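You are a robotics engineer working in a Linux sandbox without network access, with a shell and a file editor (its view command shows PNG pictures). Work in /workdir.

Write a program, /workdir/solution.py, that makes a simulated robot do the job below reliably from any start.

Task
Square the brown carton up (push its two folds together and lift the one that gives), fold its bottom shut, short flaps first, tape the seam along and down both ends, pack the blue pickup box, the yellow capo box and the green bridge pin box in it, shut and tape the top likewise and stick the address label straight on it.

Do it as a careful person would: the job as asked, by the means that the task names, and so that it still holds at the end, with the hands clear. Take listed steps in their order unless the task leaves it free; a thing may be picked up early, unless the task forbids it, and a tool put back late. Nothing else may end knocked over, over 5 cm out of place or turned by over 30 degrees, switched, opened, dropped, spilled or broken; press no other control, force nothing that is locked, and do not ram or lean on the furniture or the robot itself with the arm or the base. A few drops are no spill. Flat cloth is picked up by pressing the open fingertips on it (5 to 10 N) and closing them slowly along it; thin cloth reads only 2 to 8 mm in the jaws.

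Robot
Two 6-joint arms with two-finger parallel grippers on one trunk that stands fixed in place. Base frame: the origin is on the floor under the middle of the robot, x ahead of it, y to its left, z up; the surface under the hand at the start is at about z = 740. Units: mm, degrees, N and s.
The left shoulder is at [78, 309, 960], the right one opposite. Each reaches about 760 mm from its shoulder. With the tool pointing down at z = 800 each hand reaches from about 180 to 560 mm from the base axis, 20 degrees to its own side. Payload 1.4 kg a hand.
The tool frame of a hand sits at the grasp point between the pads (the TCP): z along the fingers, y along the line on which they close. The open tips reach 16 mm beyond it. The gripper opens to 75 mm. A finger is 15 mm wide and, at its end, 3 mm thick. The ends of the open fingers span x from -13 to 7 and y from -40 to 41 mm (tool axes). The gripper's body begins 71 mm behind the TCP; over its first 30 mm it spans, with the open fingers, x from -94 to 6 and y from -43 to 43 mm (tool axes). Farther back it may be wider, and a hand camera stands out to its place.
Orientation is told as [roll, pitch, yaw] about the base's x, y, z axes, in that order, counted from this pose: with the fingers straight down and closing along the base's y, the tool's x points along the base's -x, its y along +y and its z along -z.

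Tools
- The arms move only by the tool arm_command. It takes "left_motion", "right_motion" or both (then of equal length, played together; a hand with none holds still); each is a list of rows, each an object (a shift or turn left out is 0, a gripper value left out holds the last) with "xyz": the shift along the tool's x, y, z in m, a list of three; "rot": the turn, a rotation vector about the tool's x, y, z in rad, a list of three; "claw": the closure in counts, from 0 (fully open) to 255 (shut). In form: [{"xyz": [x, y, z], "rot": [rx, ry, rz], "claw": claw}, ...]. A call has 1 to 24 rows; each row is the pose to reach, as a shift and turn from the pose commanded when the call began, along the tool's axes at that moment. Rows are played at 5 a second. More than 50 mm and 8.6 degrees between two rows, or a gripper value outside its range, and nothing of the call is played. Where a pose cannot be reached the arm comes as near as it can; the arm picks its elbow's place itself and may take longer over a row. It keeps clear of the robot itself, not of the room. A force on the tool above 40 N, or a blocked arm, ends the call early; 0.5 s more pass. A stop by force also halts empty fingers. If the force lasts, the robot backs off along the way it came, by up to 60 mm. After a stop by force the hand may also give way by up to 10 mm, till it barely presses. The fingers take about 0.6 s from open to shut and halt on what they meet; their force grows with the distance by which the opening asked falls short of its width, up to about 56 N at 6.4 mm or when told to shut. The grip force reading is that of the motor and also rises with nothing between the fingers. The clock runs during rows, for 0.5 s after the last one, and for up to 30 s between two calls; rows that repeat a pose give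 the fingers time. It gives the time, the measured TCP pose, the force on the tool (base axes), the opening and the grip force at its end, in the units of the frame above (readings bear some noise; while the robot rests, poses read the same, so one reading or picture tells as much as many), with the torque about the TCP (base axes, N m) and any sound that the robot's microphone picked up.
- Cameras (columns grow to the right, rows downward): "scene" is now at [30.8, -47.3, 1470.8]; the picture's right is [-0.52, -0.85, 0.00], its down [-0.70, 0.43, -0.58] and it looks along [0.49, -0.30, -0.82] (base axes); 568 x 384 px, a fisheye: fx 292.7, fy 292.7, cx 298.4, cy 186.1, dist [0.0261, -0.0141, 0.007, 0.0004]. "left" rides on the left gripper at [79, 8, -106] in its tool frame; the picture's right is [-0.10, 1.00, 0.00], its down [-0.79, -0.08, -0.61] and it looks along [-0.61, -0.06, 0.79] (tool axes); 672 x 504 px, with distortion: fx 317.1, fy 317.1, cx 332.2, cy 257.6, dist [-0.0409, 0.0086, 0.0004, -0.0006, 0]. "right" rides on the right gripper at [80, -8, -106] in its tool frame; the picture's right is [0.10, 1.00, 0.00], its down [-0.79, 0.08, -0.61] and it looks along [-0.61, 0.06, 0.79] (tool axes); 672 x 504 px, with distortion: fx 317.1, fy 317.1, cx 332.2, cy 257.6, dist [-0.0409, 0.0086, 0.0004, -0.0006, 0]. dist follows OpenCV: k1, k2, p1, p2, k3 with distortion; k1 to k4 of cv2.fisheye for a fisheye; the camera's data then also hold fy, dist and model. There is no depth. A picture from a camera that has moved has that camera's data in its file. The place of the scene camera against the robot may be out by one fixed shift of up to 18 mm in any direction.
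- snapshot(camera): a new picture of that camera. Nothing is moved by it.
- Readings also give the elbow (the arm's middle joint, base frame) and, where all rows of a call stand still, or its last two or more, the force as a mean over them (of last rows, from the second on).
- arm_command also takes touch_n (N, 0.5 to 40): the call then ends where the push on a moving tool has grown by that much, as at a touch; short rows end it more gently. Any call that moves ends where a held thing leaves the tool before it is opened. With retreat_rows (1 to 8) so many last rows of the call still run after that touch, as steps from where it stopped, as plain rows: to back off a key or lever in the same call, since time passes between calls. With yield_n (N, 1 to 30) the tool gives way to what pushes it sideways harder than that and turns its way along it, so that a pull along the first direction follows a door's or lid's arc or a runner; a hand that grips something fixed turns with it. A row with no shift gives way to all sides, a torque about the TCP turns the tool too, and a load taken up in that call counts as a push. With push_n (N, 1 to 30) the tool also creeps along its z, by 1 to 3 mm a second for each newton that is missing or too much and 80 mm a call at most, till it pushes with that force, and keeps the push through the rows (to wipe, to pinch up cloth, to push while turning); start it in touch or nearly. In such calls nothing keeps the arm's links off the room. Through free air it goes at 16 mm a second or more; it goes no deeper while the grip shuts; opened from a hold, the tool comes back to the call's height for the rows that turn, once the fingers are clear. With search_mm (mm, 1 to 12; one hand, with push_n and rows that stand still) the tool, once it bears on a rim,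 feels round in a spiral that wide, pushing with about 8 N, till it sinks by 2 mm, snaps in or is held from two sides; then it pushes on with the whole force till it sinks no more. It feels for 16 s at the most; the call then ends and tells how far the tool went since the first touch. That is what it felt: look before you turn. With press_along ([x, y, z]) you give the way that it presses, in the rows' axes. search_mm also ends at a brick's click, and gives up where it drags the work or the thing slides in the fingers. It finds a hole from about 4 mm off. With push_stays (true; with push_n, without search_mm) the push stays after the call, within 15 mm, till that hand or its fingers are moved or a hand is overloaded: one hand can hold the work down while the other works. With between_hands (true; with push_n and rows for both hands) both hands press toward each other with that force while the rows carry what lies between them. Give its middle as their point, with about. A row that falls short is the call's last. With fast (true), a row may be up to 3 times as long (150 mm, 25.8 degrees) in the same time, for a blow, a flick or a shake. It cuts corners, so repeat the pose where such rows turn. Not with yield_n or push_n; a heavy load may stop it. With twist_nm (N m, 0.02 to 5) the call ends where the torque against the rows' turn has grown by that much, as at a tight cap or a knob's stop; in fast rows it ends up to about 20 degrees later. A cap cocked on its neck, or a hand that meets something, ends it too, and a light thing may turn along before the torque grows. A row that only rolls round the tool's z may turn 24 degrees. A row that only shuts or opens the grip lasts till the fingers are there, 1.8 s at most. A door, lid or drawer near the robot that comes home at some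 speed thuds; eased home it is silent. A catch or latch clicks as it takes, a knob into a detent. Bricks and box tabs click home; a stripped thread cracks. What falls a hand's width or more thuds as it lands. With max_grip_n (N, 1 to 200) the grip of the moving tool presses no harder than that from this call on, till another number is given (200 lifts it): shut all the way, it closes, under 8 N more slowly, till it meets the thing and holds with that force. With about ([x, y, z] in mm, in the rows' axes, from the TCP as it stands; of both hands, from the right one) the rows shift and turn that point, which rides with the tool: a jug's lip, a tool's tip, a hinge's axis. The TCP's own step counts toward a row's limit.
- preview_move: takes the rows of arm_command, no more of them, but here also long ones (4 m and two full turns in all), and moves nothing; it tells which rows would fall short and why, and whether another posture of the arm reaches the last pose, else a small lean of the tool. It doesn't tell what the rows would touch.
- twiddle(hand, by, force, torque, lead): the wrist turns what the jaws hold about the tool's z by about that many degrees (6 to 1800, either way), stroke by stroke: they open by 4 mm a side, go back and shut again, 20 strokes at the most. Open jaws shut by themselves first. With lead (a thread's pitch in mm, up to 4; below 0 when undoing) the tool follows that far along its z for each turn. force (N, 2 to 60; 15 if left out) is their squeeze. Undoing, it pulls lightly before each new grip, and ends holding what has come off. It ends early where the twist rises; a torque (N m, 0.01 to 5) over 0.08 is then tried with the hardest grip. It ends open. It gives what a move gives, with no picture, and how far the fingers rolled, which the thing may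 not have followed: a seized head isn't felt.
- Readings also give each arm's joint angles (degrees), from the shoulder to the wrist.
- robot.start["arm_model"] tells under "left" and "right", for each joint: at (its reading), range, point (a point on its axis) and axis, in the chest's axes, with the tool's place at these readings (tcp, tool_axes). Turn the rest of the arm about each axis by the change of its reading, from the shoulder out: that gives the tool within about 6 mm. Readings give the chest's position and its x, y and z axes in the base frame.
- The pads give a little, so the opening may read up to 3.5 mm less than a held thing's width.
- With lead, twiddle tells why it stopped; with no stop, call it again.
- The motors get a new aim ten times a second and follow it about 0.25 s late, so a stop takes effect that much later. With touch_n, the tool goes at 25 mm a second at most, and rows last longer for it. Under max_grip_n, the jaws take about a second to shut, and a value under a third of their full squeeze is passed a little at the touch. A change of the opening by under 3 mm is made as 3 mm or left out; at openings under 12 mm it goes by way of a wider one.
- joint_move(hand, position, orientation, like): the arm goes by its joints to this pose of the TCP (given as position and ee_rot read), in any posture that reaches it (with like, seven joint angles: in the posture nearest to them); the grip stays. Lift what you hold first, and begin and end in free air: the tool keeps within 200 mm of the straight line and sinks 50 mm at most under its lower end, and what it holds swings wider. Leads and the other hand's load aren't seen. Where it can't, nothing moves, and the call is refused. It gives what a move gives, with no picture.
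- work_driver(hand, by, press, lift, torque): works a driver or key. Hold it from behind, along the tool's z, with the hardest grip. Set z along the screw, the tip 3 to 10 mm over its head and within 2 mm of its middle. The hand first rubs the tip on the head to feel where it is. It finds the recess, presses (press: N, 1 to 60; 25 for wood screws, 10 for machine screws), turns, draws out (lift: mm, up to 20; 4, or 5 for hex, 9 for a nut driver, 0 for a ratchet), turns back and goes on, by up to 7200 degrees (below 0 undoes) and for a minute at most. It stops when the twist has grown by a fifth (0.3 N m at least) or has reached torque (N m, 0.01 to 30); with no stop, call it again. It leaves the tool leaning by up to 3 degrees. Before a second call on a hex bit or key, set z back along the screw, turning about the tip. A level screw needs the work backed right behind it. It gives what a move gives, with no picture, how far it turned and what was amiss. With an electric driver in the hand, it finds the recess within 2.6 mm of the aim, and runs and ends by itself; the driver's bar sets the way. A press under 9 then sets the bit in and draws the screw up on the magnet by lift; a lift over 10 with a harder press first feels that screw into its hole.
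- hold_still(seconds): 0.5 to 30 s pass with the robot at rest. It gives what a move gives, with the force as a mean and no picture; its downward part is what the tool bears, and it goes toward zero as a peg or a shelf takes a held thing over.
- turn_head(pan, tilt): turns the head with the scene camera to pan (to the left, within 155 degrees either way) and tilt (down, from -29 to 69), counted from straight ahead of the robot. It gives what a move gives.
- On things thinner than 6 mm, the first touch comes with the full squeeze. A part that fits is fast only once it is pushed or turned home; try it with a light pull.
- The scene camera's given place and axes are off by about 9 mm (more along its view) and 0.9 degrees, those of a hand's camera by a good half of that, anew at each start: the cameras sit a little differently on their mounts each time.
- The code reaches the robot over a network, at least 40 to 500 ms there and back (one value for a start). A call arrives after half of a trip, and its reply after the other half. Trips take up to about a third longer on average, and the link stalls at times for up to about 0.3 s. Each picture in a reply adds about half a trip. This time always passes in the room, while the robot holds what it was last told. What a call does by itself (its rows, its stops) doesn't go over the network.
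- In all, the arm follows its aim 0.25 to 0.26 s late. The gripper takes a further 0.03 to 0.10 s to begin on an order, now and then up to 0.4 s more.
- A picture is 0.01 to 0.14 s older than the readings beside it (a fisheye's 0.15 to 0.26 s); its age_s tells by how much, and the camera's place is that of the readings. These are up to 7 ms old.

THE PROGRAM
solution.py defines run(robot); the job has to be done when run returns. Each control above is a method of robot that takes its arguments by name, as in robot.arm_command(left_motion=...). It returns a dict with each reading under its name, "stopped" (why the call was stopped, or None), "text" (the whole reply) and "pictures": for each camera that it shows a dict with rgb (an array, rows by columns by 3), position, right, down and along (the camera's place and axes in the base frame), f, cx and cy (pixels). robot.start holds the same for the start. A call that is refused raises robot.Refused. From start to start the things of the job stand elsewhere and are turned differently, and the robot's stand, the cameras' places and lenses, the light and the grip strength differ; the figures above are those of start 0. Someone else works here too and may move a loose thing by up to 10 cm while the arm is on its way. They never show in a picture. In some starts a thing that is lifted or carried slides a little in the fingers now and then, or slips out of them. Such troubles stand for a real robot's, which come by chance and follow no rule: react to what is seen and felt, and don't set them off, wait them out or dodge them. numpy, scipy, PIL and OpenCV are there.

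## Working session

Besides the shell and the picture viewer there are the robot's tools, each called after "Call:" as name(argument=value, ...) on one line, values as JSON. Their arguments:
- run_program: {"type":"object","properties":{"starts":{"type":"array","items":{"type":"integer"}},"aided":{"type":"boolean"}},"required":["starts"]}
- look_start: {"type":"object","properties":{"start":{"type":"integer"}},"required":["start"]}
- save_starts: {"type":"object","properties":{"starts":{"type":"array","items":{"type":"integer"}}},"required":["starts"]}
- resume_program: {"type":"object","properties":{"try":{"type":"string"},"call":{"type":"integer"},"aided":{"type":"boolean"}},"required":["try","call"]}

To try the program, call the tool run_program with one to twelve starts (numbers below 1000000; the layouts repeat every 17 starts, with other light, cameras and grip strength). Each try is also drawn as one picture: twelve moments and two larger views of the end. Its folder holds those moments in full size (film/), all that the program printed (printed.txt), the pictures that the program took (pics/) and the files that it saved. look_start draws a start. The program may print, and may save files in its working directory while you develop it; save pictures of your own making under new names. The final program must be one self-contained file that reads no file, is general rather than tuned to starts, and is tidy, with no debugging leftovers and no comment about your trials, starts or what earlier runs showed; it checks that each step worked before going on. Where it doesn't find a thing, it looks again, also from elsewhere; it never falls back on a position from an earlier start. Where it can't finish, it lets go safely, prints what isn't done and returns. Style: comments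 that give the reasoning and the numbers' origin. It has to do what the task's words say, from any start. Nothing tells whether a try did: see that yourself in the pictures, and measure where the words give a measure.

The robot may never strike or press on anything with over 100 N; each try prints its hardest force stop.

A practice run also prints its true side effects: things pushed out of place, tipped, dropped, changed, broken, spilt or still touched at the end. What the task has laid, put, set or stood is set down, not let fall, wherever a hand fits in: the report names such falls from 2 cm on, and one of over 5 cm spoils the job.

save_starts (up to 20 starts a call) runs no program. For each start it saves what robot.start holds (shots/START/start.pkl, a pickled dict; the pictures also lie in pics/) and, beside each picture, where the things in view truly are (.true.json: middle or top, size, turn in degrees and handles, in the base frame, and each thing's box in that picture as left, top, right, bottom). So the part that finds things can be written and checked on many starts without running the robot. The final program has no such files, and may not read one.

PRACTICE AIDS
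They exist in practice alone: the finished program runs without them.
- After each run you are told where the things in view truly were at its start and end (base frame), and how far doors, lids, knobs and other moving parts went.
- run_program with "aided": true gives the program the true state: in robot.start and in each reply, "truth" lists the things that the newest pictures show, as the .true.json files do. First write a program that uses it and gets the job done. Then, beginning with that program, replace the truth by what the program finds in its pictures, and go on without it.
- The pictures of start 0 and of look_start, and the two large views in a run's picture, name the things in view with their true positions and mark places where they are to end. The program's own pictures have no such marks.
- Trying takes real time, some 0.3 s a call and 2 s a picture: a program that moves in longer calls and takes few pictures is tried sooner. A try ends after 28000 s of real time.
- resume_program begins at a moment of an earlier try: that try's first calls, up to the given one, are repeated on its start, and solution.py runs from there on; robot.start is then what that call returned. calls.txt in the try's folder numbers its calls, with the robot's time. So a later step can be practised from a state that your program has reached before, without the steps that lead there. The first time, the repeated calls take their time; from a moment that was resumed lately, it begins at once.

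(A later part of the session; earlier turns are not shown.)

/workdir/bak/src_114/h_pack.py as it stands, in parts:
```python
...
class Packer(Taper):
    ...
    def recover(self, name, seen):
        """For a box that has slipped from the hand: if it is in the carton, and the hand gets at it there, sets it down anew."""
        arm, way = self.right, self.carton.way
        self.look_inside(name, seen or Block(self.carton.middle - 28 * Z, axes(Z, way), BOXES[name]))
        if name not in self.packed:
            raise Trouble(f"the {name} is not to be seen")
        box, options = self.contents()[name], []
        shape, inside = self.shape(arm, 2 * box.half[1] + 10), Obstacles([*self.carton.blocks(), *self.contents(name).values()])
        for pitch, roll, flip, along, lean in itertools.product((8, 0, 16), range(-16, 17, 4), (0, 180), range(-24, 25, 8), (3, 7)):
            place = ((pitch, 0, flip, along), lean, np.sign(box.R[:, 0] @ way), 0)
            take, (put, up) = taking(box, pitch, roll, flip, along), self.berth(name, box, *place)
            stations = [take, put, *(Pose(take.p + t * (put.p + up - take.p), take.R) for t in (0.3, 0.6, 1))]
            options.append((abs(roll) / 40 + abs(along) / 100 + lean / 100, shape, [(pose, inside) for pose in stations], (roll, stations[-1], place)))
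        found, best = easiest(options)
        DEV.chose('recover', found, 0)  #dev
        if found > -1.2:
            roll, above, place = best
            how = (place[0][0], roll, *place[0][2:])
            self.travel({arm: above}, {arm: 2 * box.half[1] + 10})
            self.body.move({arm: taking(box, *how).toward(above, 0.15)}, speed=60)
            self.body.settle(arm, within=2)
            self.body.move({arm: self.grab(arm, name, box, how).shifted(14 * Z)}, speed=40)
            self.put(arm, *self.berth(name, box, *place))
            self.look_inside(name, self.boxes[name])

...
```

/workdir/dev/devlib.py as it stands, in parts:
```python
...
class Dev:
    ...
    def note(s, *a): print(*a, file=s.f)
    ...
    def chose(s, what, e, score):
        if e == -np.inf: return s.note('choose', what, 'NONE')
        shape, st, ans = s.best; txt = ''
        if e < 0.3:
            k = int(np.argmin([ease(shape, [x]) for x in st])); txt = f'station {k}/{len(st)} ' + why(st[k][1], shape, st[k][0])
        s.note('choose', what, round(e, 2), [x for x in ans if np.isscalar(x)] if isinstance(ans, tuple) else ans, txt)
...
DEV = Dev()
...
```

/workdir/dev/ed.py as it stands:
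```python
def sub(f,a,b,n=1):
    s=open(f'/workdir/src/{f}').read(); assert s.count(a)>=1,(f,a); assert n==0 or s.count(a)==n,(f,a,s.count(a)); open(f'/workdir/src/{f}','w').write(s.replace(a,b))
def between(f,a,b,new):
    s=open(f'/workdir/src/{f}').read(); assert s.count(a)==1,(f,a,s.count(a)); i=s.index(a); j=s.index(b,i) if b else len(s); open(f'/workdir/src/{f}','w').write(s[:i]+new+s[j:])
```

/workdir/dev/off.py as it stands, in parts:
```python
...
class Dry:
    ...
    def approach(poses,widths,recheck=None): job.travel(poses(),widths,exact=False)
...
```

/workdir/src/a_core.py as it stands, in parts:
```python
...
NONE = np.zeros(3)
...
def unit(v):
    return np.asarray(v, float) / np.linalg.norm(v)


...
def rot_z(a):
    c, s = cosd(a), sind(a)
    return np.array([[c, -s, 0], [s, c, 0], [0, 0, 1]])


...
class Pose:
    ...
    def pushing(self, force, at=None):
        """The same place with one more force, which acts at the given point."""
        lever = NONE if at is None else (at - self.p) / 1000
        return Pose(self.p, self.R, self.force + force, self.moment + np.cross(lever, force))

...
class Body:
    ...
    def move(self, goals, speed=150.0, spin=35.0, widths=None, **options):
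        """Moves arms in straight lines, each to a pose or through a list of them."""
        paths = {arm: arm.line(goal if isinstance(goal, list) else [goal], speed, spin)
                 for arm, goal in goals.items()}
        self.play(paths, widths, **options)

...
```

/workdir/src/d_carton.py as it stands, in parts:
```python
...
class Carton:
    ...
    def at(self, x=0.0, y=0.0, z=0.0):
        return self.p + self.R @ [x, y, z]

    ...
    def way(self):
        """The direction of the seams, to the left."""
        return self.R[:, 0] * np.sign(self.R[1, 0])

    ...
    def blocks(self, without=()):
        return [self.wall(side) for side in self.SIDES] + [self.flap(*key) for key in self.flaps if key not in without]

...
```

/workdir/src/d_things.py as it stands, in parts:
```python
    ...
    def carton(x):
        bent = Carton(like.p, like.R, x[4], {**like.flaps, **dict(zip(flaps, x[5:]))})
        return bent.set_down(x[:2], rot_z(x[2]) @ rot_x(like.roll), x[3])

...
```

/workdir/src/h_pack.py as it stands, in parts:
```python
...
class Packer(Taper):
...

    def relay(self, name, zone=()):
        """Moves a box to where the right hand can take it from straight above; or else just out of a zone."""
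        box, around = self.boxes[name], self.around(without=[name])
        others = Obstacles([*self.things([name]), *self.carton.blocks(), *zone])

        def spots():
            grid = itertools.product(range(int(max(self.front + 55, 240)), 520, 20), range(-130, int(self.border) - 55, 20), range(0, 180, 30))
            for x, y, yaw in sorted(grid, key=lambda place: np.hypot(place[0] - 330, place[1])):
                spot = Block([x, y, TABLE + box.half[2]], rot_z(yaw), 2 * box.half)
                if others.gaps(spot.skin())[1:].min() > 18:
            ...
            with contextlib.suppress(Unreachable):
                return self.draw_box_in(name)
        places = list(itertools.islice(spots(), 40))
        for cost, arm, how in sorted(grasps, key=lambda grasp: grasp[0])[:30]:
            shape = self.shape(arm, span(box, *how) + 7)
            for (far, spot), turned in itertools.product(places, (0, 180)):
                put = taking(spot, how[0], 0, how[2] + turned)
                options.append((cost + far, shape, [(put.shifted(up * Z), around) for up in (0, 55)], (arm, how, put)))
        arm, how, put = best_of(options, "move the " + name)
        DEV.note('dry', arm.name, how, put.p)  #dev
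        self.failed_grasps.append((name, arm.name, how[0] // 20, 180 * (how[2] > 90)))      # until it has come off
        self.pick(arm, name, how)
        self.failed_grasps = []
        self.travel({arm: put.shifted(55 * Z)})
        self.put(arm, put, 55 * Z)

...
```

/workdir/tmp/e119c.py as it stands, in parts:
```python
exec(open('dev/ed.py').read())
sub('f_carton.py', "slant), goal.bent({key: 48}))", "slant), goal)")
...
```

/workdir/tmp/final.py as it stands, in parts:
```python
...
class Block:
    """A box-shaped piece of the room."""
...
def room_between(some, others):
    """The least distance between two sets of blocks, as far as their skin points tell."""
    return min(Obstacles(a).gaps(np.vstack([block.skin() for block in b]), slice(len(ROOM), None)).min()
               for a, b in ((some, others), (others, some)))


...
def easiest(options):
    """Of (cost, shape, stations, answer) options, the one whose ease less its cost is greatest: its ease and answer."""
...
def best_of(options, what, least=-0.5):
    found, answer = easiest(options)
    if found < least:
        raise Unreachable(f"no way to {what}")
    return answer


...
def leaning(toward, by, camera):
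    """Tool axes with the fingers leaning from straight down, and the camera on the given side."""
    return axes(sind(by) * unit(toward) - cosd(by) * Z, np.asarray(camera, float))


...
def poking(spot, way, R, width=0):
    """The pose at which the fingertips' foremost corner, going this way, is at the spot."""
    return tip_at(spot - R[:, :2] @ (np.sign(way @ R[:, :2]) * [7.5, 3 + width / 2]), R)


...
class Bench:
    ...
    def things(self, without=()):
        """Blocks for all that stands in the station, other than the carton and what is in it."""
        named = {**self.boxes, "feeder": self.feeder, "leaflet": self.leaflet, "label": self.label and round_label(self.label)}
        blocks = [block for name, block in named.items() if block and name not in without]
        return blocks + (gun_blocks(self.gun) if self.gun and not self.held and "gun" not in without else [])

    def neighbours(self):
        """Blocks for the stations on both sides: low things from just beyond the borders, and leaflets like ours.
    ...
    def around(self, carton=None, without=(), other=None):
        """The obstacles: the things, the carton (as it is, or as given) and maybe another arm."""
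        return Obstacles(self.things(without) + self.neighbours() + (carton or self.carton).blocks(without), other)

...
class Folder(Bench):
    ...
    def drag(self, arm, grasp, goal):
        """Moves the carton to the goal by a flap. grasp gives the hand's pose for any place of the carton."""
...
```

View /workdir/tmp/slips.png

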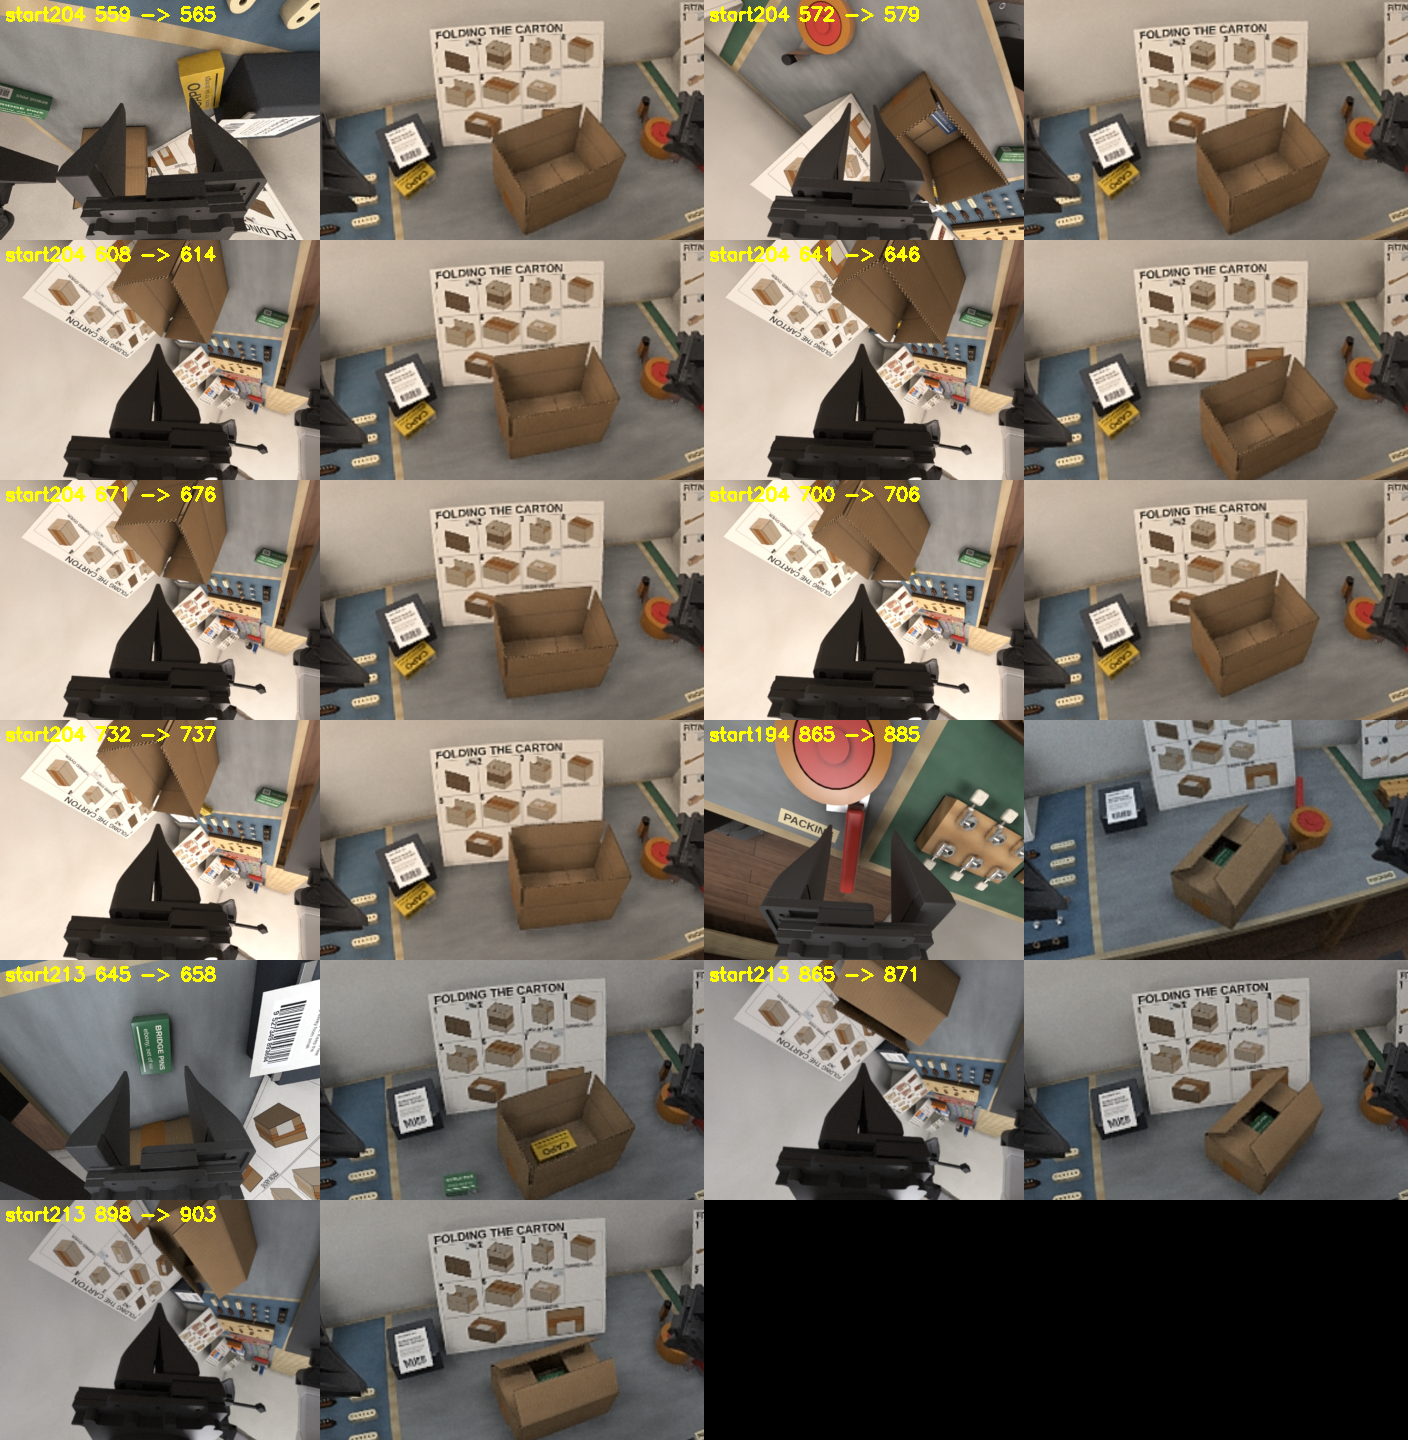

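```bash
cd /workdir && grep -n "def draw_in" -A42 src/*.py | cut -d- -f3- | cut -c1-175; sed -n 1,110p src/c_plan.py
```

```text
src/e_bench.py:152:    def draw_in(self, name, block, recheck):
        """Reaches over a thing that is too far off to be taken, hooks the fingertips behind it, and draws it in.

        block is a function that gives its block as last seen. Returns the shift.
        """
        body, box, around, options = self.body, block(), self.around(without=[name]), []
        others, nearest = self.things([name]) + self.carton.blocks(), max(self.front + 60, 330)

        def hook(by, depth, out, aside, lean, spin):
            """The pose at which the fingers, 8 mm thick, bear on the upper edge of a face, and reach so far past it."""
            box, R = block(), leaning(rot_z(aside) @ out, lean, -out) @ rot_z(spin)
            return tip_at(box.p + (abs(out @ box.R) @ box.half + 8 / cosd(lean) - by) * out + box.half[2] * Z + depth * R[:, 2], R)

        for face, by in itertools.product((0, 90, 180, 270), (100, 70, 40)):
            out = box.R @ rot_z(face) @ X
            way = [Block(box.p - t * by * out, box.R, 2 * box.half) for t in (0.5, 1)]
            if out[0] > 0.55 and way[-1].p[0] > nearest and room_between(way, others) > 6:
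                for arm, gap, *how in itertools.product(body.arms, (10, 5), [out], (0, 20, -20), (20, 27, 34, 41, 48), (0, 90, -90)):
                    width = 0 if how[3] else box.half[0 if face % 180 else 1]       # two fingertips side by side keep it straight
                    options.append((1 - by * out[0] / 80 - gap / 25 + abs(how[1]) / 60 + how[2] / 100 + abs(how[3]) / 300, self.shape(arm, width),
                                    [(hook(*step, *how), around) for step in ((-gap, 16), (-gap, -25), (by, 16))], (arm, width, gap, by, *how)))
        arm, width, gap, by, *how = best_of(options, "reach behind the " + name, -0.7)
        self.approach(lambda: {arm: hook(-gap, -25, *how)}, {arm: width}, recheck)
        body.move({arm: hook(-gap, 16, *how)}, speed=30)
        body.move({arm: [hook(*step, *how) for step in ((by, 16), (by - 10, 10), (by - 10, -25))]}, speed=40)
        return -by * how[0]

    # ---------------------------------------------------------------- looking

    def glance(self, *arms):
        return [self.body.look(name) for name in ("scene", *(arm.name for arm in arms))]

    def look_from(self, arm, eyes, target):
        """A list with a picture of the target from the first of the eyes that the hand's camera gets to, or an empty one."""
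        other = self.other(arm)
        shape, around = self.shape(arm), self.around(other=(self.shape(other), other.goal))
        for eye, roll in itertools.product(eyes, (0, 30, -30, 60, -60)):
            pose = aimed(eye, target, roll, arm)
            if arm.room(pose) > 6 and around.spare(shape, pose) > 20:
                self.travel({arm: pose}, exact=False)
                return [self.body.look(arm.name)]
        return []



# ------------------------------------------------------ keeping clear of things

class Block:
    """A box-shaped piece of the room."""

    def __init__(self, centre, R, size):
        self.p, self.R, self.half = np.array(centre, float), R, np.array(size, float) / 2

    def at(self, x=0.0, y=0.0, z=0.0):
        return self.p + self.R @ [x, y, z]

    def skin(self):
        """Its corners, and the middles of its edges and faces."""
        return self.p + (np.sign(BALL) * self.half) @ self.R.T


ROOM = [Block([600, 0, TABLE - 200], np.eye(3), [2000, 3000, 400]),     # the table's plane
        Block([20, 0, 790], np.eye(3), [254, 760, 204]),                # the deck that bears the arms
        Block([0, 0, 1000], np.eye(3), [90, 150, 1000])]                # the head's mast
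DECK = ROOM[1]
LENS = 20       # the radius of a hand's camera


def hand_shape(width):
    """Balls (x, y, z, radius) in the tool frame that stand for the fingers, palm, motor and camera."""
    balls = []
    for side in (1, -1):
        end, root = finger_points(width, side).reshape(2, 4, 3)
        for t in (0, 0.15, 0.33, 0.55, 0.78, 1):
            corners = end + t * (root - end)
            balls += [[*p, 0] for p in corners]
            if t > 0.3:
                balls += [[*(corners[0] + corners[2]) / 2, 0], [*(corners[1] + corners[3]) / 2, 0]]
    balls += [[x, y, -82, 14] for x in (-82, -44, -6) for y in (-33, 0, 33)]
    balls += [[-44, 0, z, 34] for z in (-115, -140)] + [[5, 0, -140, 10], [30, 0, -132, 10], [55, 0, -124, 10], [84, 0, -116, LENS]]
    return np.array(balls, float)


class Shape:
    """An arm with its hand at one opening and what it carries (balls in the tool frame)."""

    def __init__(self, arm, width, load=None):
        self.arm, self.balls = arm, hand_shape(width)
        # The fingertips may touch; farther back, more room is wanted, up to 12 mm.
        self.want = np.clip(0.2 * (TIP - self.balls[:, 2]) - 3, -3, 12)
        if load is not None:
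            self.balls, self.want = np.vstack([self.balls, load]), np.r_[self.want, np.zeros(len(load))]
        self.want = np.r_[self.want, [5] * 12]      # for the wrist and the forearm

    def spheres(self, pose, as_told=False):
        """Middles and radii of the balls of the hand, its load, the wrist and the forearm, and their room to the other arm.

        as_told gives them as the robot itself reckons them: at the commanded pose, and uncalibrated. It keeps
        its wrists and forearms 4 cm from the other arm. A true forearm is that much wider than its tube, too;
        and by the elbow, it stands out by 95 mm on its inner side.
        """
        q = self.arm.joints_for(pose)
        if as_told:
            joints, along, pose = self.arm.chain(q + self.arm.wind_up(pose, q))
        else:
            joints, along, _ = self.arm.chain(q + self.arm.offset)
            joints = joints + self.arm.shift
        elbow, wrist, swivel = joints[2:5]
        back = -self.arm.side * along[4]        # the side on which the swivel's motor stands out
        tube = turn(atan2d(FOREARM[2], FOREARM[0]) * along[3]) @ unit(wrist - elbow)
        bulge = (elbow + wrist - 225 * tube) / 2 + 70 * along[3] * np.sign(along[3, 1]) * self.arm.side
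        limb = np.array([[*swivel, 36], [*swivel + 45 * back, 36], [*swivel + 72 * back, 38], [*wrist, 40],
                         [*(wrist + swivel) / 2 + 25 * back, 36], [*wrist - 45 * tube, 35],
                         *([*wrist - mm * tube, 35] for mm in (90, 135, 180, 225)), [*elbow, 44], [*bulge, 25]])
        return (np.vstack([pose.p + self.balls[:, :3] @ pose.R.T, limb[:, :3]]), np.r_[self.balls[:, 3], limb[:, 3]],
                np.repeat((-np.inf, 40, 40, -np.inf) if as_told else (6, 6, 48, 12), (len(self.balls), 6, 5, 1)))


class Obstacles:
    """Blocks to keep clear of, and the other arm: its shape, followed by one or more poses."""

    def __init__(self, blocks, other=None):
        self.p, self.R, self.half = stacked(ROOM + list(blocks))
        self.other = other and {told: [np.concatenate(part) for part in zip(*(other[0].spheres(pose, told) for pose in other[1:]))]
                                for told in (False, True)}

    def gaps(self, points, which=slice(None)):
        """How far each point is from each block (the table comes first); below 0 within."""
        out = abs((points - self.p[which, None]) @ self.R[which]) - self.half[which, None]
        return np.linalg.norm(np.maximum(out, 0), axis=2) + np.minimum(out.max(2), 0)

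    def spare(self, shape, pose):
        """Millimetres of room beyond what is wanted, where it is least."""
        def to_other(points, radii, room, as_told):
            if not self.other:
                return np.inf
            middles, sizes, its_room = self.other[as_told]
            return (cdist(points, middles) - sizes - np.maximum(room[:, None], its_room)).min(1) - radii

        true, told = shape.spheres(pose), shape.spheres(pose, True)
        gap = np.minimum(self.gaps(true[0]).min(0) - true[1], to_other(*true, False)) - shape.want
        # The robot itself keeps its commanded poses off its deck, the camera and the fingers by wider margins.
        # As it breaks off a move that comes nearer, a lack of that room counts threefold.
        deck = (self.gaps(told[0], slice(1, 2))[0] - told[1] - np.select([told[1] == LENS, told[1] == 0], [28, 19], 13)).min()
        return min(gap.min(), deck, 3 * deck, np.min(to_other(*told, True)))


def room_between(some, others):
    """The least distance between two sets of blocks, as far as their skin points tell."""
    return min(Obstacles(a).gaps(np.vstack([block.skin() for block in b]), slice(len(ROOM), None)).min()
               for a, b in ((some, others), (others, some)))
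```

```bash
cd /workdir && sed -n 12,175p src/e_bench.py; cat tmp/g1.py
```

```text
def stowed(arm):
    """A pose beside the trunk, from which the arm hides nothing of the table."""
    return Pose([90, -560 * arm.side, 950], rpy(0, 0, -120 if arm.side > 0 else 85))


def lookout(arm):
    """A pose from which a hand's camera sees the carton from its side, and the head's camera sees past the arm."""
    sight = ((200, -460, 1070), (430, -260, 930), -20) if arm.side > 0 else ((200, 220, 1120), (430, -160, 880), -60)
    return aimed(*sight, arm)


def is_at(arm, refuge):
    return max(arm.goal.apart(refuge(arm))) < 15


def leaning(toward, by, camera):
    """Tool axes with the fingers leaning from straight down, and the camera on the given side."""
    return axes(sind(by) * unit(toward) - cosd(by) * Z, np.asarray(camera, float))


def touching(spot, inward, R):
    """The pose at which the foremost edge of the shut fingertips meets a face at this spot."""
    return tip_at(spot - (abs(inward @ R[:, :2]) @ [7.5, 3]) * inward, R)


def poking(spot, way, R, width=0):
    """The pose at which the fingertips' foremost corner, going this way, is at the spot."""
    return tip_at(spot - R[:, :2] @ (np.sign(way @ R[:, :2]) * [7.5, 3 + width / 2]), R)


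def off_place(carton, goal):
    """How far the carton is from the goal, in mm; a degree counts as three."""
    return max(np.linalg.norm((carton.middle - goal.middle)[:2]), 3 * abs(yaw_of(carton.R) - yaw_of(goal.R)))


class Bench:
    """What is known of the things on the table, the looks that keep it true, and moves that keep clear of them."""

    def __init__(self, robot):
        self.body = Body(robot)
        self.left, self.right = self.body.arms
        self.carton = self.expected = None      # as last seen, and as the step under way is to leave it
        self.taped = set()                      # its ends that are
        self.boxes, self.packed = {}, {}        # the boxes on the table; those in the carton, in its axes
        self.gun = self.gun_home = self.held = None     # held: the gun's pose in the right hand, while it is there
        self.label = self.stuck = None          # the label on its feeder, and on the carton
        self.smoothed = False
        self.feeder = self.leaflet = None
        self.blind_spots = []                   # poses from which a hand did not see what it had come for
        self.failed_grasps = []                 # of a thing that lies awkwardly
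        self.dead_ends = []                     # places of the carton at which the step at hand did not come off
        self.eases = {}                         # how well the carton can be taped at the places tried so far
        self.front = self.border = None         # x of the table's edge, y of the station's left border

    def other(self, arm):
        return self.left if arm is self.right else self.right

    def shape(self, arm, width=None):
        return Shape(arm, arm.width if width is None else width, arm.load)

    def things(self, without=()):
        """Blocks for all that stands in the station, other than the carton and what is in it."""
        named = {**self.boxes, "feeder": self.feeder, "leaflet": self.leaflet, "label": self.label and round_label(self.label)}
        blocks = [block for name, block in named.items() if block and name not in without]
        return blocks + (gun_blocks(self.gun) if self.gun and not self.held and "gun" not in without else [])

    def neighbours(self):
        """Blocks for the stations on both sides: low things from just beyond the borders, and leaflets like ours.

        Where a box of ours has got beyond a border, there is room for the fingers beside it.
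        """
        def free(y, out):
            return 30 + max([0, *((out * (box.skin()[:, 1] - y)).max() for box in self.boxes.values())])

        sides = ((self.border, 1), (self.border - STATION, -1))
        return ([Block([self.front + 300, y + (200 + free(y, out)) * out, TABLE + 25], np.eye(3), [600, 400, 50]) for y, out in sides] +
                [Block([self.leaflet.p[0], y + 280 * out, self.leaflet.p[2]], rot_z(-90) @ rot_x(-27), [500, 60, 297]) for y, out in sides])

    def around(self, carton=None, without=(), other=None):
        """The obstacles: the things, the carton (as it is, or as given) and maybe another arm."""
        return Obstacles(self.things(without) + self.neighbours() + (carton or self.carton).blocks(without), other)

    # ---------------------------------------------------------------- moving

    def travel(self, goals, widths=None, exact=True, preferred=()):
        """Takes arms by free ways to their goals, one after the other."""
        for arm, goal in goals.items():
            other = self.other(arm)
            shape = self.shape(arm, max((widths or {}).get(arm, 0), arm.width))

            def way():
                return route(shape, self.around(other=(self.shape(other), other.goal)), arm.goal, goal, preferred)

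            for refuge, idle in ((lookout, other in list(goals)[1:]), (stowed, is_at(other, lookout))):
                if idle and Obstacles([], (self.shape(other), other.goal)).spare(shape, goal) < (-3 if refuge is lookout else 25):
                    self.travel({other: refuge(other)}, exact=False)
            if max(arm.goal.apart(goal)) > 3 or widths:
                arm.trim = np.zeros(6)
                try:
                    rows = way()
                except Trouble:
                    if not is_at(other, lookout):
                        raise
                    self.travel({other: stowed(other)}, exact=False)
                    rows = way()
                self.body.play({arm: rows + rows[-1:]}, widths)
        if exact:
            self.body.settle(*goals)

    def out_first(self):
        """The arms in the order in which they withdraw: a stowed one might else bar the other's way."""
        return sorted(self.body.arms, key=lambda arm: is_at(arm, stowed))

    def approach(self, poses, widths, recheck=None):
        """Brings hands just short of a thing, looks whether it is still there, and corrects them by what is seen.

        poses is a function that gives each hand's pose from what is known at the time.
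        """
        self.travel(poses(), widths, exact=False)
        try:
            (recheck or self.recheck_carton)(self.glance(*poses()))
        except Trouble:
            # If the looks in between lead back to the same pose, the thing is there, and only shows badly from here.
            here = next(iter(poses().values()))
            if not any(max(here.apart(pose)) < 10 for pose in self.blind_spots):
                self.blind_spots.append(here)
                raise
        self.blind_spots = []
        self.body.move(poses(), speed=60)
        self.body.settle(*poses())

    def seize(self, arm, what, least, most, **options):
        """Shuts the jaws, and makes sure by their opening that the thing is between them."""
        self.body.grip({arm: 0}, **options)
        if arm.width > most:
            self.body.grip({arm: 0})
        DEV.note('seize', what, arm.width, self.body.reply[arm.name + '_grip_force'])  #dev
        if not least <= arm.width <= most:
            raise Trouble(f"the {arm.name} hand has no proper hold of the {what}")

    def draw_in(self, name, block, recheck):
        """Reaches over a thing that is too far off to be taken, hooks the fingertips behind it, and draws it in.

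        block is a function that gives its block as last seen. Returns the shift.
        """
        body, box, around, options = self.body, block(), self.around(without=[name]), []
        others, nearest = self.things([name]) + self.carton.blocks(), max(self.front + 60, 330)

        def hook(by, depth, out, aside, lean, spin):
            """The pose at which the fingers, 8 mm thick, bear on the upper edge of a face, and reach so far past it."""
            box, R = block(), leaning(rot_z(aside) @ out, lean, -out) @ rot_z(spin)
            return tip_at(box.p + (abs(out @ box.R) @ box.half + 8 / cosd(lean) - by) * out + box.half[2] * Z + depth * R[:, 2], R)

        for face, by in itertools.product((0, 90, 180, 270), (100, 70, 40)):
            out = box.R @ rot_z(face) @ X
            way = [Block(box.p - t * by * out, box.R, 2 * box.half) for t in (0.5, 1)]
            if out[0] > 0.55 and way[-1].p[0] > nearest and room_between(way, others) > 6:
                for arm, gap, *how in itertools.product(body.arms, (10, 5), [out], (0, 20, -20), (20, 27, 34, 41, 48), (0, 90, -90)):
                    width = 0 if how[3] else box.half[0 if face % 180 else 1]       # two fingertips side by side keep it straight
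                    options.append((1 - by * out[0] / 80 - gap / 25 + abs(how[1]) / 60 + how[2] / 100 + abs(how[3]) / 300, self.shape(arm, width),
                                    [(hook(*step, *how), around) for step in ((-gap, 16), (-gap, -25), (by, 16))], (arm, width, gap, by, *how)))
        arm, width, gap, by, *how = best_of(options, "reach behind the " + name, -0.7)
        self.approach(lambda: {arm: hook(-gap, -25, *how)}, {arm: width}, recheck)
        body.move({arm: hook(-gap, 16, *how)}, speed=30)
# dry run from a saved step of a real run: g1.py run call [steps]
from off import *
run,call=sys.argv[1],int(sys.argv[2]); most=int(sys.argv[3]) if len(sys.argv)>3 else 3
name,st=pickle.load(open(f'/workdir/runs/{run}/states.pkl','rb'))[call]
job=make_dry(loads(st)['job']); n=[0]; t0=time.time()
def step(j,name):
    n[0]+=1; print('==',name,j.tries[name],round(time.time()-t0),'gun',I(j.gun.p+j.gun.R@GUN_MIDDLE),round(yaw_of(j.gun.R)),{k[0]:I(b.p) for k,b in j.boxes.items()})
    if n[0]>most: raise SystemExit
DEV.step=step
note=DEV.note; DEV.note=lambda *a: None if str(a[0]).strip() in ('dry spot',) or (a[0]=='route' and a[2]==0 and not job.right.weight) or str(a[0]).startswith('  ') else note(*a)
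print(job.work())
```

```bash
cd /workdir && sed -n 110,182p src/c_plan.py; grep -n "class Pose" -A42 src/a_core.py | cut -d- -f2- | cut -c1-170; grep -n "def tip_at" -A4 src/*.py | cut -d- -f3-; grep -n "def smooth_label" -A24 src/h_pack.py | cut -d- -f2-; grep -n "def round_label" -A6 src/*.py | cut -d- -f3-; grep -n "^BOXES" -A2 src/*.py | cut -c1-200
```

```text
def ease(shape, stations, at_least=-np.inf):
    """How well an arm does at (pose, obstacles) stations: below 0 it can't, and 1 is ample."""
    worst = 1.0
    for pose, obstacles in stations:
        room = shape.arm.room(pose)
        worst = min(worst, room / 12, room / 2)
        if worst > at_least:
            # Since the fingertips touch, 3 mm to spare is the most that a working pose can have.
            worst = min(worst, obstacles.spare(shape, pose) / 6 + 0.6)
        if worst <= at_least:
            break
    return worst


def easiest(options):
    """Of (cost, shape, stations, answer) options, the one whose ease less its cost is greatest: its ease and answer."""
    score, best = -np.inf, (-np.inf, None)
    for cost, shape, stations, answer in sorted(options, key=lambda option: option[0]):
        if 1 - cost <= score:
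            break
        found = ease(shape, stations, score + cost)
        if found - cost > score:
            score, best = found - cost, (found, answer)
            DEV.best = shape, stations, answer  #dev
    return best


def best_of(options, what, least=-0.5):
    found, answer = easiest(options)
    DEV.chose(what, found, 0)  #dev
    if found < least:
        raise Unreachable(f"no way to {what}")
    return answer


def route(shape, obstacles, first, last, preferred=()):
    """Rows for a free way between two poses: the first clear one of the preferred lists of stops, else the shortest one found."""
    arm, chance = shape.arm, np.random.default_rng(0)
    a, b = arm.joints_for(first), arm.joints_for(last)
    ends = [min(obstacles.spare(shape, pose), 14) - 1 for pose in (first, last)]

    def stop(end, t, wide):
        """A posture near one end, or on the way, and higher up."""
        pose = arm.pose_at(a + t * (b - a)) if end is None else end
        lift = chance.uniform(0, 1.5) * Z - chance.uniform(0, 1) * pose.R[:, 2] + chance.normal(0, 0.3, 3)
        q = arm.joints_for(pose.shifted(wide * lift))
        return np.clip(q + chance.normal(0, wide / 25, 6), JOINT_LOW + 8, JOINT_HIGH - 8)

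    ways = [[a, b]]
    for wide in np.repeat([50, 90, 140, 200], 25):
        ways += [[a, stop(None, chance.uniform(0.2, 0.8), wide), b], [a, stop(first, 0, wide), stop(last, 1, wide), b]]
    ways.sort(key=lambda way: np.linalg.norm(np.diff(way, axis=0) * [2, 2, 2, 1, 1, 0.5], axis=1).sum())
    ways = [[a, *map(arm.joints_for, stops), b] for stops in preferred] + ways
    best, pace = (-np.inf, None), 0.7 if arm.weight else 1.0        # a heavy load goes gently
    for way in ways:
        poses = [first] + [Pose(at.p, at.R, last.force, last.moment) for at in map(arm.pose_at, way[1:-1])] + [last]
        rows, worst = [row for p, q in zip(poses, poses[1:]) for row in arm.swing(p, q, pace)], 0.0
        for row in rows[len(rows) // 2:] + rows[:len(rows) // 2]:
            # Near its ends a way can't have more room than they have.
            want = min(14, *(end + (0.15 - min(end, 0) / 60) * np.linalg.norm(row.p - pose.p)
                             for end, pose in zip(ends, (first, last))))
            worst = min(worst, obstacles.spare(shape, row) - want)
            if worst <= best[0]:
                break
        if worst > best[0]:
            best = (worst, rows)
        if worst == 0:
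            break
    DEV.note('route', arm.name, round(best[0], 1), len(best[1]), np.round(ends), [round(obstacles.spare(shape, r)) for r in best[1]] if min(ends) < -6 else '')  #dev
    if best[0] < -22:
        raise Trouble(f"no free way for the {arm.name} arm")
    return best[1]
118:class Pose:
    """A place of the tool, with what it is to exert there: a force (N) and a moment (N m)."""

    def __init__(self, p, R, force=NONE, moment=NONE):
        self.p, self.R = np.array(p, float), R
        self.force, self.moment = np.array(force, float), np.array(moment, float)

    def shifted(self, by):
        return Pose(self.p + by, self.R, self.force, self.moment)

    def pushing(self, force, at=None):
        """The same place with one more force, which acts at the given point."""
        lever = NONE if at is None else (at - self.p) / 1000
        return Pose(self.p, self.R, self.force + force, self.moment + np.cross(lever, force))

    def toward(self, other, t):
        R = self.R @ turn(t * turn_of(self.R.T @ other.R))
        return Pose(self.p + t * (other.p - self.p), R, self.force + t * (other.force - self.force),
                    self.moment + t * (other.moment - self.moment))

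    def apart(self, other):
        return np.linalg.norm(other.p - self.p), np.linalg.norm(turn_of(self.R.T @ other.R))


def tip_at(point, R):
    return Pose(point - TIP * R[:, 2], R)


class Arm:
    """One arm: its geometry, its errors as calibrated, and what it was last told."""

    def __init__(self, name):
        self.name, self.side = name, 1 if name == "right" else -1
        self.base = np.array([60.0, -300 * self.side, 960])
        self.offset, self.shift = np.zeros(6), np.zeros(3)      # true = read + these
        self.camera = None                  # the hand camera's place and axes in the tool frame
        self.q = self.width = None          # joints and opening as read
        self.told = None                    # the commanded pose, from which the rows count
        self.goal = None                    # where the tool is meant to be, truly
        self.heading, self.trim = np.zeros(6), np.zeros(6)
        self.load = None                    # balls (x, y, z, radius) round what the hand carries
        self.weight, self.weight_at = 0.0, NONE     # its weight (N), and where that acts, in the tool frame

src/a_core.py:142:def tip_at(point, R):
    return Pose(point - TIP * R[:, 2], R)


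class Arm:
302:    def smooth_label(self):
        """Presses the label down along all of its length."""
        middle = (self.stuck.p - self.carton.middle) @ self.carton.way
        how = self.dabbing([(middle + s, up, force) for s in (-50, 50) for up, force in ((0, 6), (50, 0))])
        self.travel({self.right: self.dab(middle - 50, 50, 0, *how)}, {self.right: 0})
        self.press(middle + np.linspace(-50, 50, 6), how)
        self.body.move({self.right: [self.dab(middle + 50, up, 0, *how) for up in (0, 50)]}, speed=60)
        self.smoothed = True
src/d_things.py:216:def round_label(label):
    """A block round the label's free end, which sticks to whatever brushes it."""
    return Block(label.at(y=-32, z=-3), label.R, [LABEL[0] + 16, 60, 26])


def find_leaflet(spots, views):
    """The leaflet behind the carton. Its plane, leaning back by 27 degrees, holds most of the raised spots."""
src/d_things.py:7:BOXES = {"blue pickup box": (100, 52, 36), "yellow capo box": (95, 48, 28), "green bridge pin box": (70, 42, 26)}
src/d_things.py-8-LABEL, LABEL_HEIGHT = (76, 114, 0.2), 75.0
src/d_things.py-9-AREA = ((170, -800), (800, 350))    # what the arms reach of the table
```

```bash
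cd /workdir && grep -n "    def move" -B1 -A22 src/a_core.py | cut -d- -f2- | cut -c1-170; grep -n "    def settle" -A18 src/a_core.py | cut -d- -f2- | cut -c1-170; grep -n "^==" runs/120_start170/log.txt | cut -c1-90 | sed -n 1,45p; grep -n "draw_in\|draw_box_in" src/*.py | cut -c1-150; grep -n "def make_dry" -A28 dev/*.py tmp/off.py 2>/dev/null | cut -d- -f3- | cut -c1-200 | head -40
```

```text
352:    def move(self, goals, speed=150.0, spin=35.0, widths=None, **options):
        """Moves arms in straight lines, each to a pose or through a list of them."""
        paths = {arm: arm.line(goal if isinstance(goal, list) else [goal], speed, spin)
                 for arm, goal in goals.items()}
        self.play(paths, widths, **options)

    def settle(self, *arms, within=1.2):
        """Takes out what the joints still lack of their goals; for tools that touch nothing."""
        for attempt in range(5):
            off = [arm for arm in arms if max(np.array(arm.pose.apart(arm.goal)) * [1, 2]) > within]
            if not off:
                break
            for arm in off if attempt else ():      # the first time, they may only be late
                error = arm.joints_for(arm.goal) - arm.q
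                worth = abs(error) > 0.08
                # A joint that overshot has to cross its whole friction band first.
                arm.trim += worth * error * np.where(error * arm.heading > 0, 1.0, 0.4)
                arm.heading = np.where(worth, np.sign(error), arm.heading)
            self.play({arm: [arm.goal] * 2 for arm in off})

    def grip(self, widths, **options):
        self.play({arm: [arm.goal] * 4 for arm in widths}, widths, **options)

358:    def settle(self, *arms, within=1.2):
        """Takes out what the joints still lack of their goals; for tools that touch nothing."""
        for attempt in range(5):
            off = [arm for arm in arms if max(np.array(arm.pose.apart(arm.goal)) * [1, 2]) > within]
            if not off:
                break
            for arm in off if attempt else ():      # the first time, they may only be late
                error = arm.joints_for(arm.goal) - arm.q
                worth = abs(error) > 0.08
                # A joint that overshot has to cross its whole friction band first.
                arm.trim += worth * error * np.where(error * arm.heading > 0, 1.0, 0.4)
                arm.heading = np.where(worth, np.sign(error), arm.heading)
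            self.play({arm: [arm.goal] * 2 for arm in off})

    def grip(self, widths, **options):
        self.play({arm: [arm.goal] * 4 for arm in widths}, widths, **options)

    def look(self, camera):
        picture = self.robot.snapshot(camera=camera)
28:== 48 move the gun for the bottom #1 (160 s)
46:== 66 move the green bridge pin box #1 (186 s)
66:== 80 move the green bridge pin box #2 (210 s)
85:== 93 square the carton up #1 (233 s)
118:== 126 turn the carton from 0 to 270 degrees #1 (290 s)
144:== 146 turn the carton from 0 to 270 degrees #2 (333 s)
162:== 166 fold the right bottom flap #1 (374 s)
191:== 199 fold the left bottom flap #1 (437 s)
221:== 234 crease the left bottom flap #1 (503 s)
238:== 247 crease the right bottom flap #1 (526 s)
259:== 263 fold the back bottom flap #1 (548 s)
279:== 277 fold the front bottom flap #1 (577 s)
299:== 301 tape the bottom #1 (617 s)
363:== 407 turn the carton from 270 to 90 degrees #1 (798 s)
381:== 426 turn the carton from 180 to 90 degrees #1 (829 s)
402:== 444 turn the carton from 180 to 90 degrees #2 (865 s)
417:== 464 pack the blue pickup box #1 (896 s)
442:== 496 make room #1 (938 s)
461:== 509 pack the yellow capo box #1 (961 s)
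479:== 533 pack the yellow capo box #2 (991 s)
503:== 562 pack the green bridge pin box #1 (1034 s)
520:== 584 pack the green bridge pin box #2 (1067 s)
544:== 608 fold the right top flap #1 (1106 s)
570:== 641 fold the left top flap #1 (1167 s)
597:== 673 crease the left top flap #1 (1223 s)
611:== 686 crease the right top flap #1 (1242 s)
626:== 702 fold the front top flap #1 (1263 s)
643:== 719 fold the back top flap #1 (1295 s)
660:== 742 tape the top #1 (1334 s)
720:== 845 stick the label on #1 (1520 s)
737:== 906 smooth the label #1 (1600 s)
745:== 926 put the gun back #1 (1625 s)
src/e_bench.py:152:    def draw_in(self, name, block, recheck):
src/g_tape.py:155:            shift = self.draw_in("gun", self.gun_roll, self.recheck_gun)
src/h_pack.py:82:    def draw_box_in(self, name):
src/h_pack.py:83:        shift = self.draw_in(name, lambda: self.boxes[name], functools.partial(self.recheck_box, name))
src/h_pack.py:111:                return self.draw_box_in(name)
dev/off.py:42:def make_dry(job):
    """turns a job into one with an ideal robot and ideal sight"""
    job.body.robot=Dry(job.body.reply); job.body.adrift=False
    def moved(b,paths):
        for a in b.arms: a.q=a.joints_for(a.goal)
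    def watch(thoroughly=False):
        job.travel({a:lookout(a) for a in job.out_first()},exact=False); job.expected=None; job.stuck=job.stuck or (job.tries['stick the label on'] and Block(job.carton.middle+FACE*Z,np.eye(3),LABEL))
    def seize(arm,what,least,most,**o): job.body.grip({arm:(least+most)/2})
    def approach(poses,widths,recheck=None): job.travel(poses(),widths,exact=False)
    def look_inside(name,near):
        job.travel({job.right:job.over_carton()},{job.right:0},exact=False); c=job.carton; job.boxes.pop(name,None); job.packed[name]=Block((near.p-c.middle)@c.R,c.R.T@near.R,2*near.half)
    job.recheck_hold=lambda **k:None; job.packed=dict(job.packed); job.look_inside=look_inside
    DEV.moved=moved; job.watch=watch; job.seize=seize; job.approach=approach; job.glance=lambda *a:[]; job.body.look=lambda c:None; job.body.settle=lambda *a,**k:None
    DEV.in_hand=DEV.watched=DEV.rolled=lambda *a:None; DEV.pack=lambda j:None
    globals().update(tape_shown=lambda *a:[1,1,1],shows_inside=lambda *a:True)
    return job
```

```bash
cd /workdir && export OMP_NUM_THREADS=1 OPENBLAS_NUM_THREADS=1 && python3 - <<'E'
exec(open('dev/ed.py').read())
sub('h_pack.py','''    def relay(self, name, zone=()):
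''','''    def drag(self, name):
        """Slides a box out of a corner where the jaws don't fit round it, with the fingertips pressed on its top.

        They hold on it better than it does on the table. They keep near the middle of its width, lest it tip.
        """
        body, box, ways, options = self.body, self.boxes[name], [], []
        others = self.things([name]) + self.neighbours() + self.carton.blocks()
        with_box, without_box = self.around(), self.around(without=[name])

        def finger(shift, back, along, across, R):
            box = self.boxes[name]
            return poking(box.at(along * box.half[0], across * box.half[1], box.half[2]) + shift - back * R[:, 2], -Z, R)

        for heading, by in itertools.product(range(0, 360, 20), (50, 85)):
            shift = by * rot_z(heading) @ X
            rooms = [room_between([Block(box.p + t * shift, box.R, 2 * box.half)], others) for t in (0, 0.2, 0.5, 1)]
            x, y, _ = box.p + shift
            if min(rooms[1:]) > min(rooms[0], 8) and x > max(self.front + 60, 240):
                ways.append((np.hypot(x - 330, y) / 150 - min(rooms[-1], 50) / 50, shift))
        ways.sort(key=lambda way: way[0])
        for arm in body.arms:
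            shape = self.shape(arm, 0)
            for aside, lean, spin in itertools.product((0, 30, -30, 60, -60), (10, 22, 34, 46, 56), (0, 90, -90, 180)):
                toward = rot_z(aside) @ (box.p - arm.base) * [1, 1, 0]
                R = leaning(toward, lean, toward) @ rot_z(spin)
                for (cost, shift), along, across in itertools.product(ways[:3], (0, 0.5, -0.5), (0, 0.25, -0.25)):
                    how = (along, across, R)
                    options.append((cost - ways[0][0] + lean / 200 + abs(along) / 3 + abs(across), shape,
                                    [(finger(NONE, 0, *how), with_box), (finger(NONE, 35, *how), with_box),
                                     (finger(shift, 0, *how), without_box), (finger(shift, 35, *how), without_box)], (arm, shift, how)))
        arm, shift, how = best_of(options, "get at the " + name)
        DEV.note('drag', arm.name, shift, how[:2], how[2][:, 2])  #dev
        self.approach(lambda: {arm: finger(NONE, 35, *how)}, {arm: 0}, functools.partial(self.recheck_box, name))
        push = -7 * Z + 2.5 * unit(shift)       # card slides on the table at 0.35 of the load
        body.move({arm: [finger(NONE, 0, *how), finger(NONE, 0, *how).pushing(-7 * Z), finger(shift, 0, *how).pushing(push)]}, speed=30)
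        body.move({arm: [finger(shift, back, *how) for back in (0, 35)]}, speed=40)
        self.boxes[name].p += shift
        self.failed_grasps = []

    def relay(self, name, zone=()):
''',1)
sub('h_pack.py','''        arm, how, put = best_of(options, "move the " + name)
        DEV.note('dry', arm.name, how, put.p)  #dev
''','''        found, best = easiest(options)
        DEV.chose("move the " + name, found, 0)  #dev
        if found < -0.5 or len(self.failed_grasps) == 3:
            return self.drag(name)
        arm, how, put = best
        DEV.note('dry', arm.name, how, put.p)  #dev
''',1)
E
grep -n "failed_grasps" src/*.py | cut -c1-190; grep -n "def line" -A16 src/a_core.py | cut -d- -f2-; sed -n 1,41p dev/off.py | cut -c1-220; cat dev/py
```

```text
src/e_bench.py:61:        self.failed_grasps = []                 # of a thing that lies awkwardly
src/f_carton.py:210:                    options += [(2 - gain / 50 + abs(how[0]) / 200 + abs(how[2]) / 600 + self.failed_grasps.count((arm.name, where[0], how[2])),
src/f_carton.py:213:        self.failed_grasps.append((arm.name, where[0], how[2]))      # until it has come off
src/f_carton.py:218:        self.failed_grasps = []
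src/g_tape.py:140:                               0.4 * (self.failed_grasps.count(how[:2]) + self.failed_grasps.count(how[1:3])), how))
src/g_tape.py:158:        self.failed_grasps += [tuple(how[:2]), tuple(how[1:3])]     # until it has come off
src/g_tape.py:174:        self.failed_grasps = []
src/h_pack.py:123:        self.failed_grasps = []
src/h_pack.py:145:                failed = self.failed_grasps.count((name, arm.name, pitch // 20, flip))
src/h_pack.py:159:        if found < -0.5 or len(self.failed_grasps) == 3:
src/h_pack.py:163:        self.failed_grasps.append((name, arm.name, how[0] // 20, 180 * (how[2] > 90)))      # until it has come off
src/h_pack.py:165:        self.failed_grasps = []
239:    def line(self, poses, speed, spin=35.0):
        """Rows from the present goal straight through the poses, at so many mm and degrees a second."""
        rows, last = [], self.goal
        for pose in poses:
            mm, degrees = last.apart(pose)
            newtons = np.linalg.norm(pose.force - last.force)
            n = int(np.ceil(max(5 * mm / speed, 5 * degrees / spin, newtons / 2.5, 1e-6)))
            rows += [last.toward(pose, (i + 1) / n) for i in range(n)]
            last = pose
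        return rows

    def swing(self, first, last, pace=1.0):
        """Rows from one pose to another with all joints turning evenly; at full pace, they are 38 mm and 7 degrees long."""
        a, b = self.joints_for(first), self.joints_for(last)
        probe = [self.pose_at(a + (b - a) * t) for t in np.linspace(0, 1, 9)]
        gaps = np.array([p.apart(q) for p, q in zip(probe, probe[1:])]).max(0)
        n = int(np.ceil(8 * max(gaps[0] / 38, gaps[1] / 7, 1e-6) / pace))
# offline helper: from off import *  (library + loaders of saved pictures)
import glob,sys
exec(''.join(open(f).read() for f in sorted(glob.glob('/workdir/src/*.py')))+open('/workdir/dev/devlib.py').read())
class Fake:
    def __init__(s,reply): s.start=dict(reply,text='')
def recs(run): return [pickle.load(open(f,'rb')) for f in sorted(glob.glob(f'/workdir/runs/{run}/p[0-9]*.pkl'))]
def view_of(d,b=None,cal=False):
    b=b or Body(Fake(d['reply'])); b.take(dict(d['reply'],text=''))
    if cal:
        for a,c in zip(b.arms,d['cal'][0]): a.offset,a.shift,a.camera=c
        b.head=d['cal'][1]
    p=dict(d['pic']); p['rgb']=cv2.imdecode(p['rgb'],1); return View(p,b,d['cam'])
def shot(run,*ns):
    """job (as it was at the first of these snapshots) and views; sets the truth"""
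    views=[]; job=None; DEV.truth={}
    for n in ns:
        d=pickle.load(open(glob.glob(f'/workdir/runs/{run}/q{n:04d}.pkl')[0],'rb')); st=loads(d['state']); job=job or st['job']; DEV.gauge=st['gauge']; DEV.seen=st['seen']; DEV.n=n
        DEV.eat(d); p=dict(d['pic']); p['rgb']=cv2.imdecode(p['rgb'],1); views.append(View(p,st['job'].body,d['cam']))
    return job,views
class Dry:
    """a robot that goes exactly where it is told"""
    class Refused(Exception): pass
    def __init__(s,reply):
        s.start=s.r=dict(reply,stopped=None,text='',pictures={}); s.rows=0
        s.pose={h:Pose(reply[h+'_position'],rpy(*reply[h+'_ee_rot'])) for h in('left','right')}
    def arm_command(s,**k):
        s.r=dict(s.r)
        for h in s.pose:
            if h+'_motion' in k:
                m=k[h+'_motion'][-1]; n=len(k[h+'_motion'])
                if 'claw' in m: s.r[h+'_grip_width']=75*(1-m['claw']/255)
        s.rows+=n; return s.r
def survey(n): return f'030_start{n}' if n in (0,1,2,3,4,5,10,11) else f'064_start{n}'
def layout(n): return pickle.load(open(f'/workdir/runs/{survey(n)}/truth.pkl','rb'))
_cal={}
def surveyed(n):
    """body and calibrated survey views of layout n"""
    if not _cal: [_cal.update(pickle.load(open(f'/workdir/tmp/cal{k}.pkl','rb'))) for k in (0,1)]
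    rs=recs(survey(n)); b=Body(Fake(rs[0]['reply'])); views=[view_of(dict(d,cal=_cal[n]['cal']),b,True) for d in rs]
    for v,(p,R) in zip(views,_cal[n]['poses']): v.p,v.R=p,R
    return b,views,_cal[n]['spots']
#!/bin/bash
PYTHONPATH=$PYTHONPATH:/workdir/dev exec python "$@"
```

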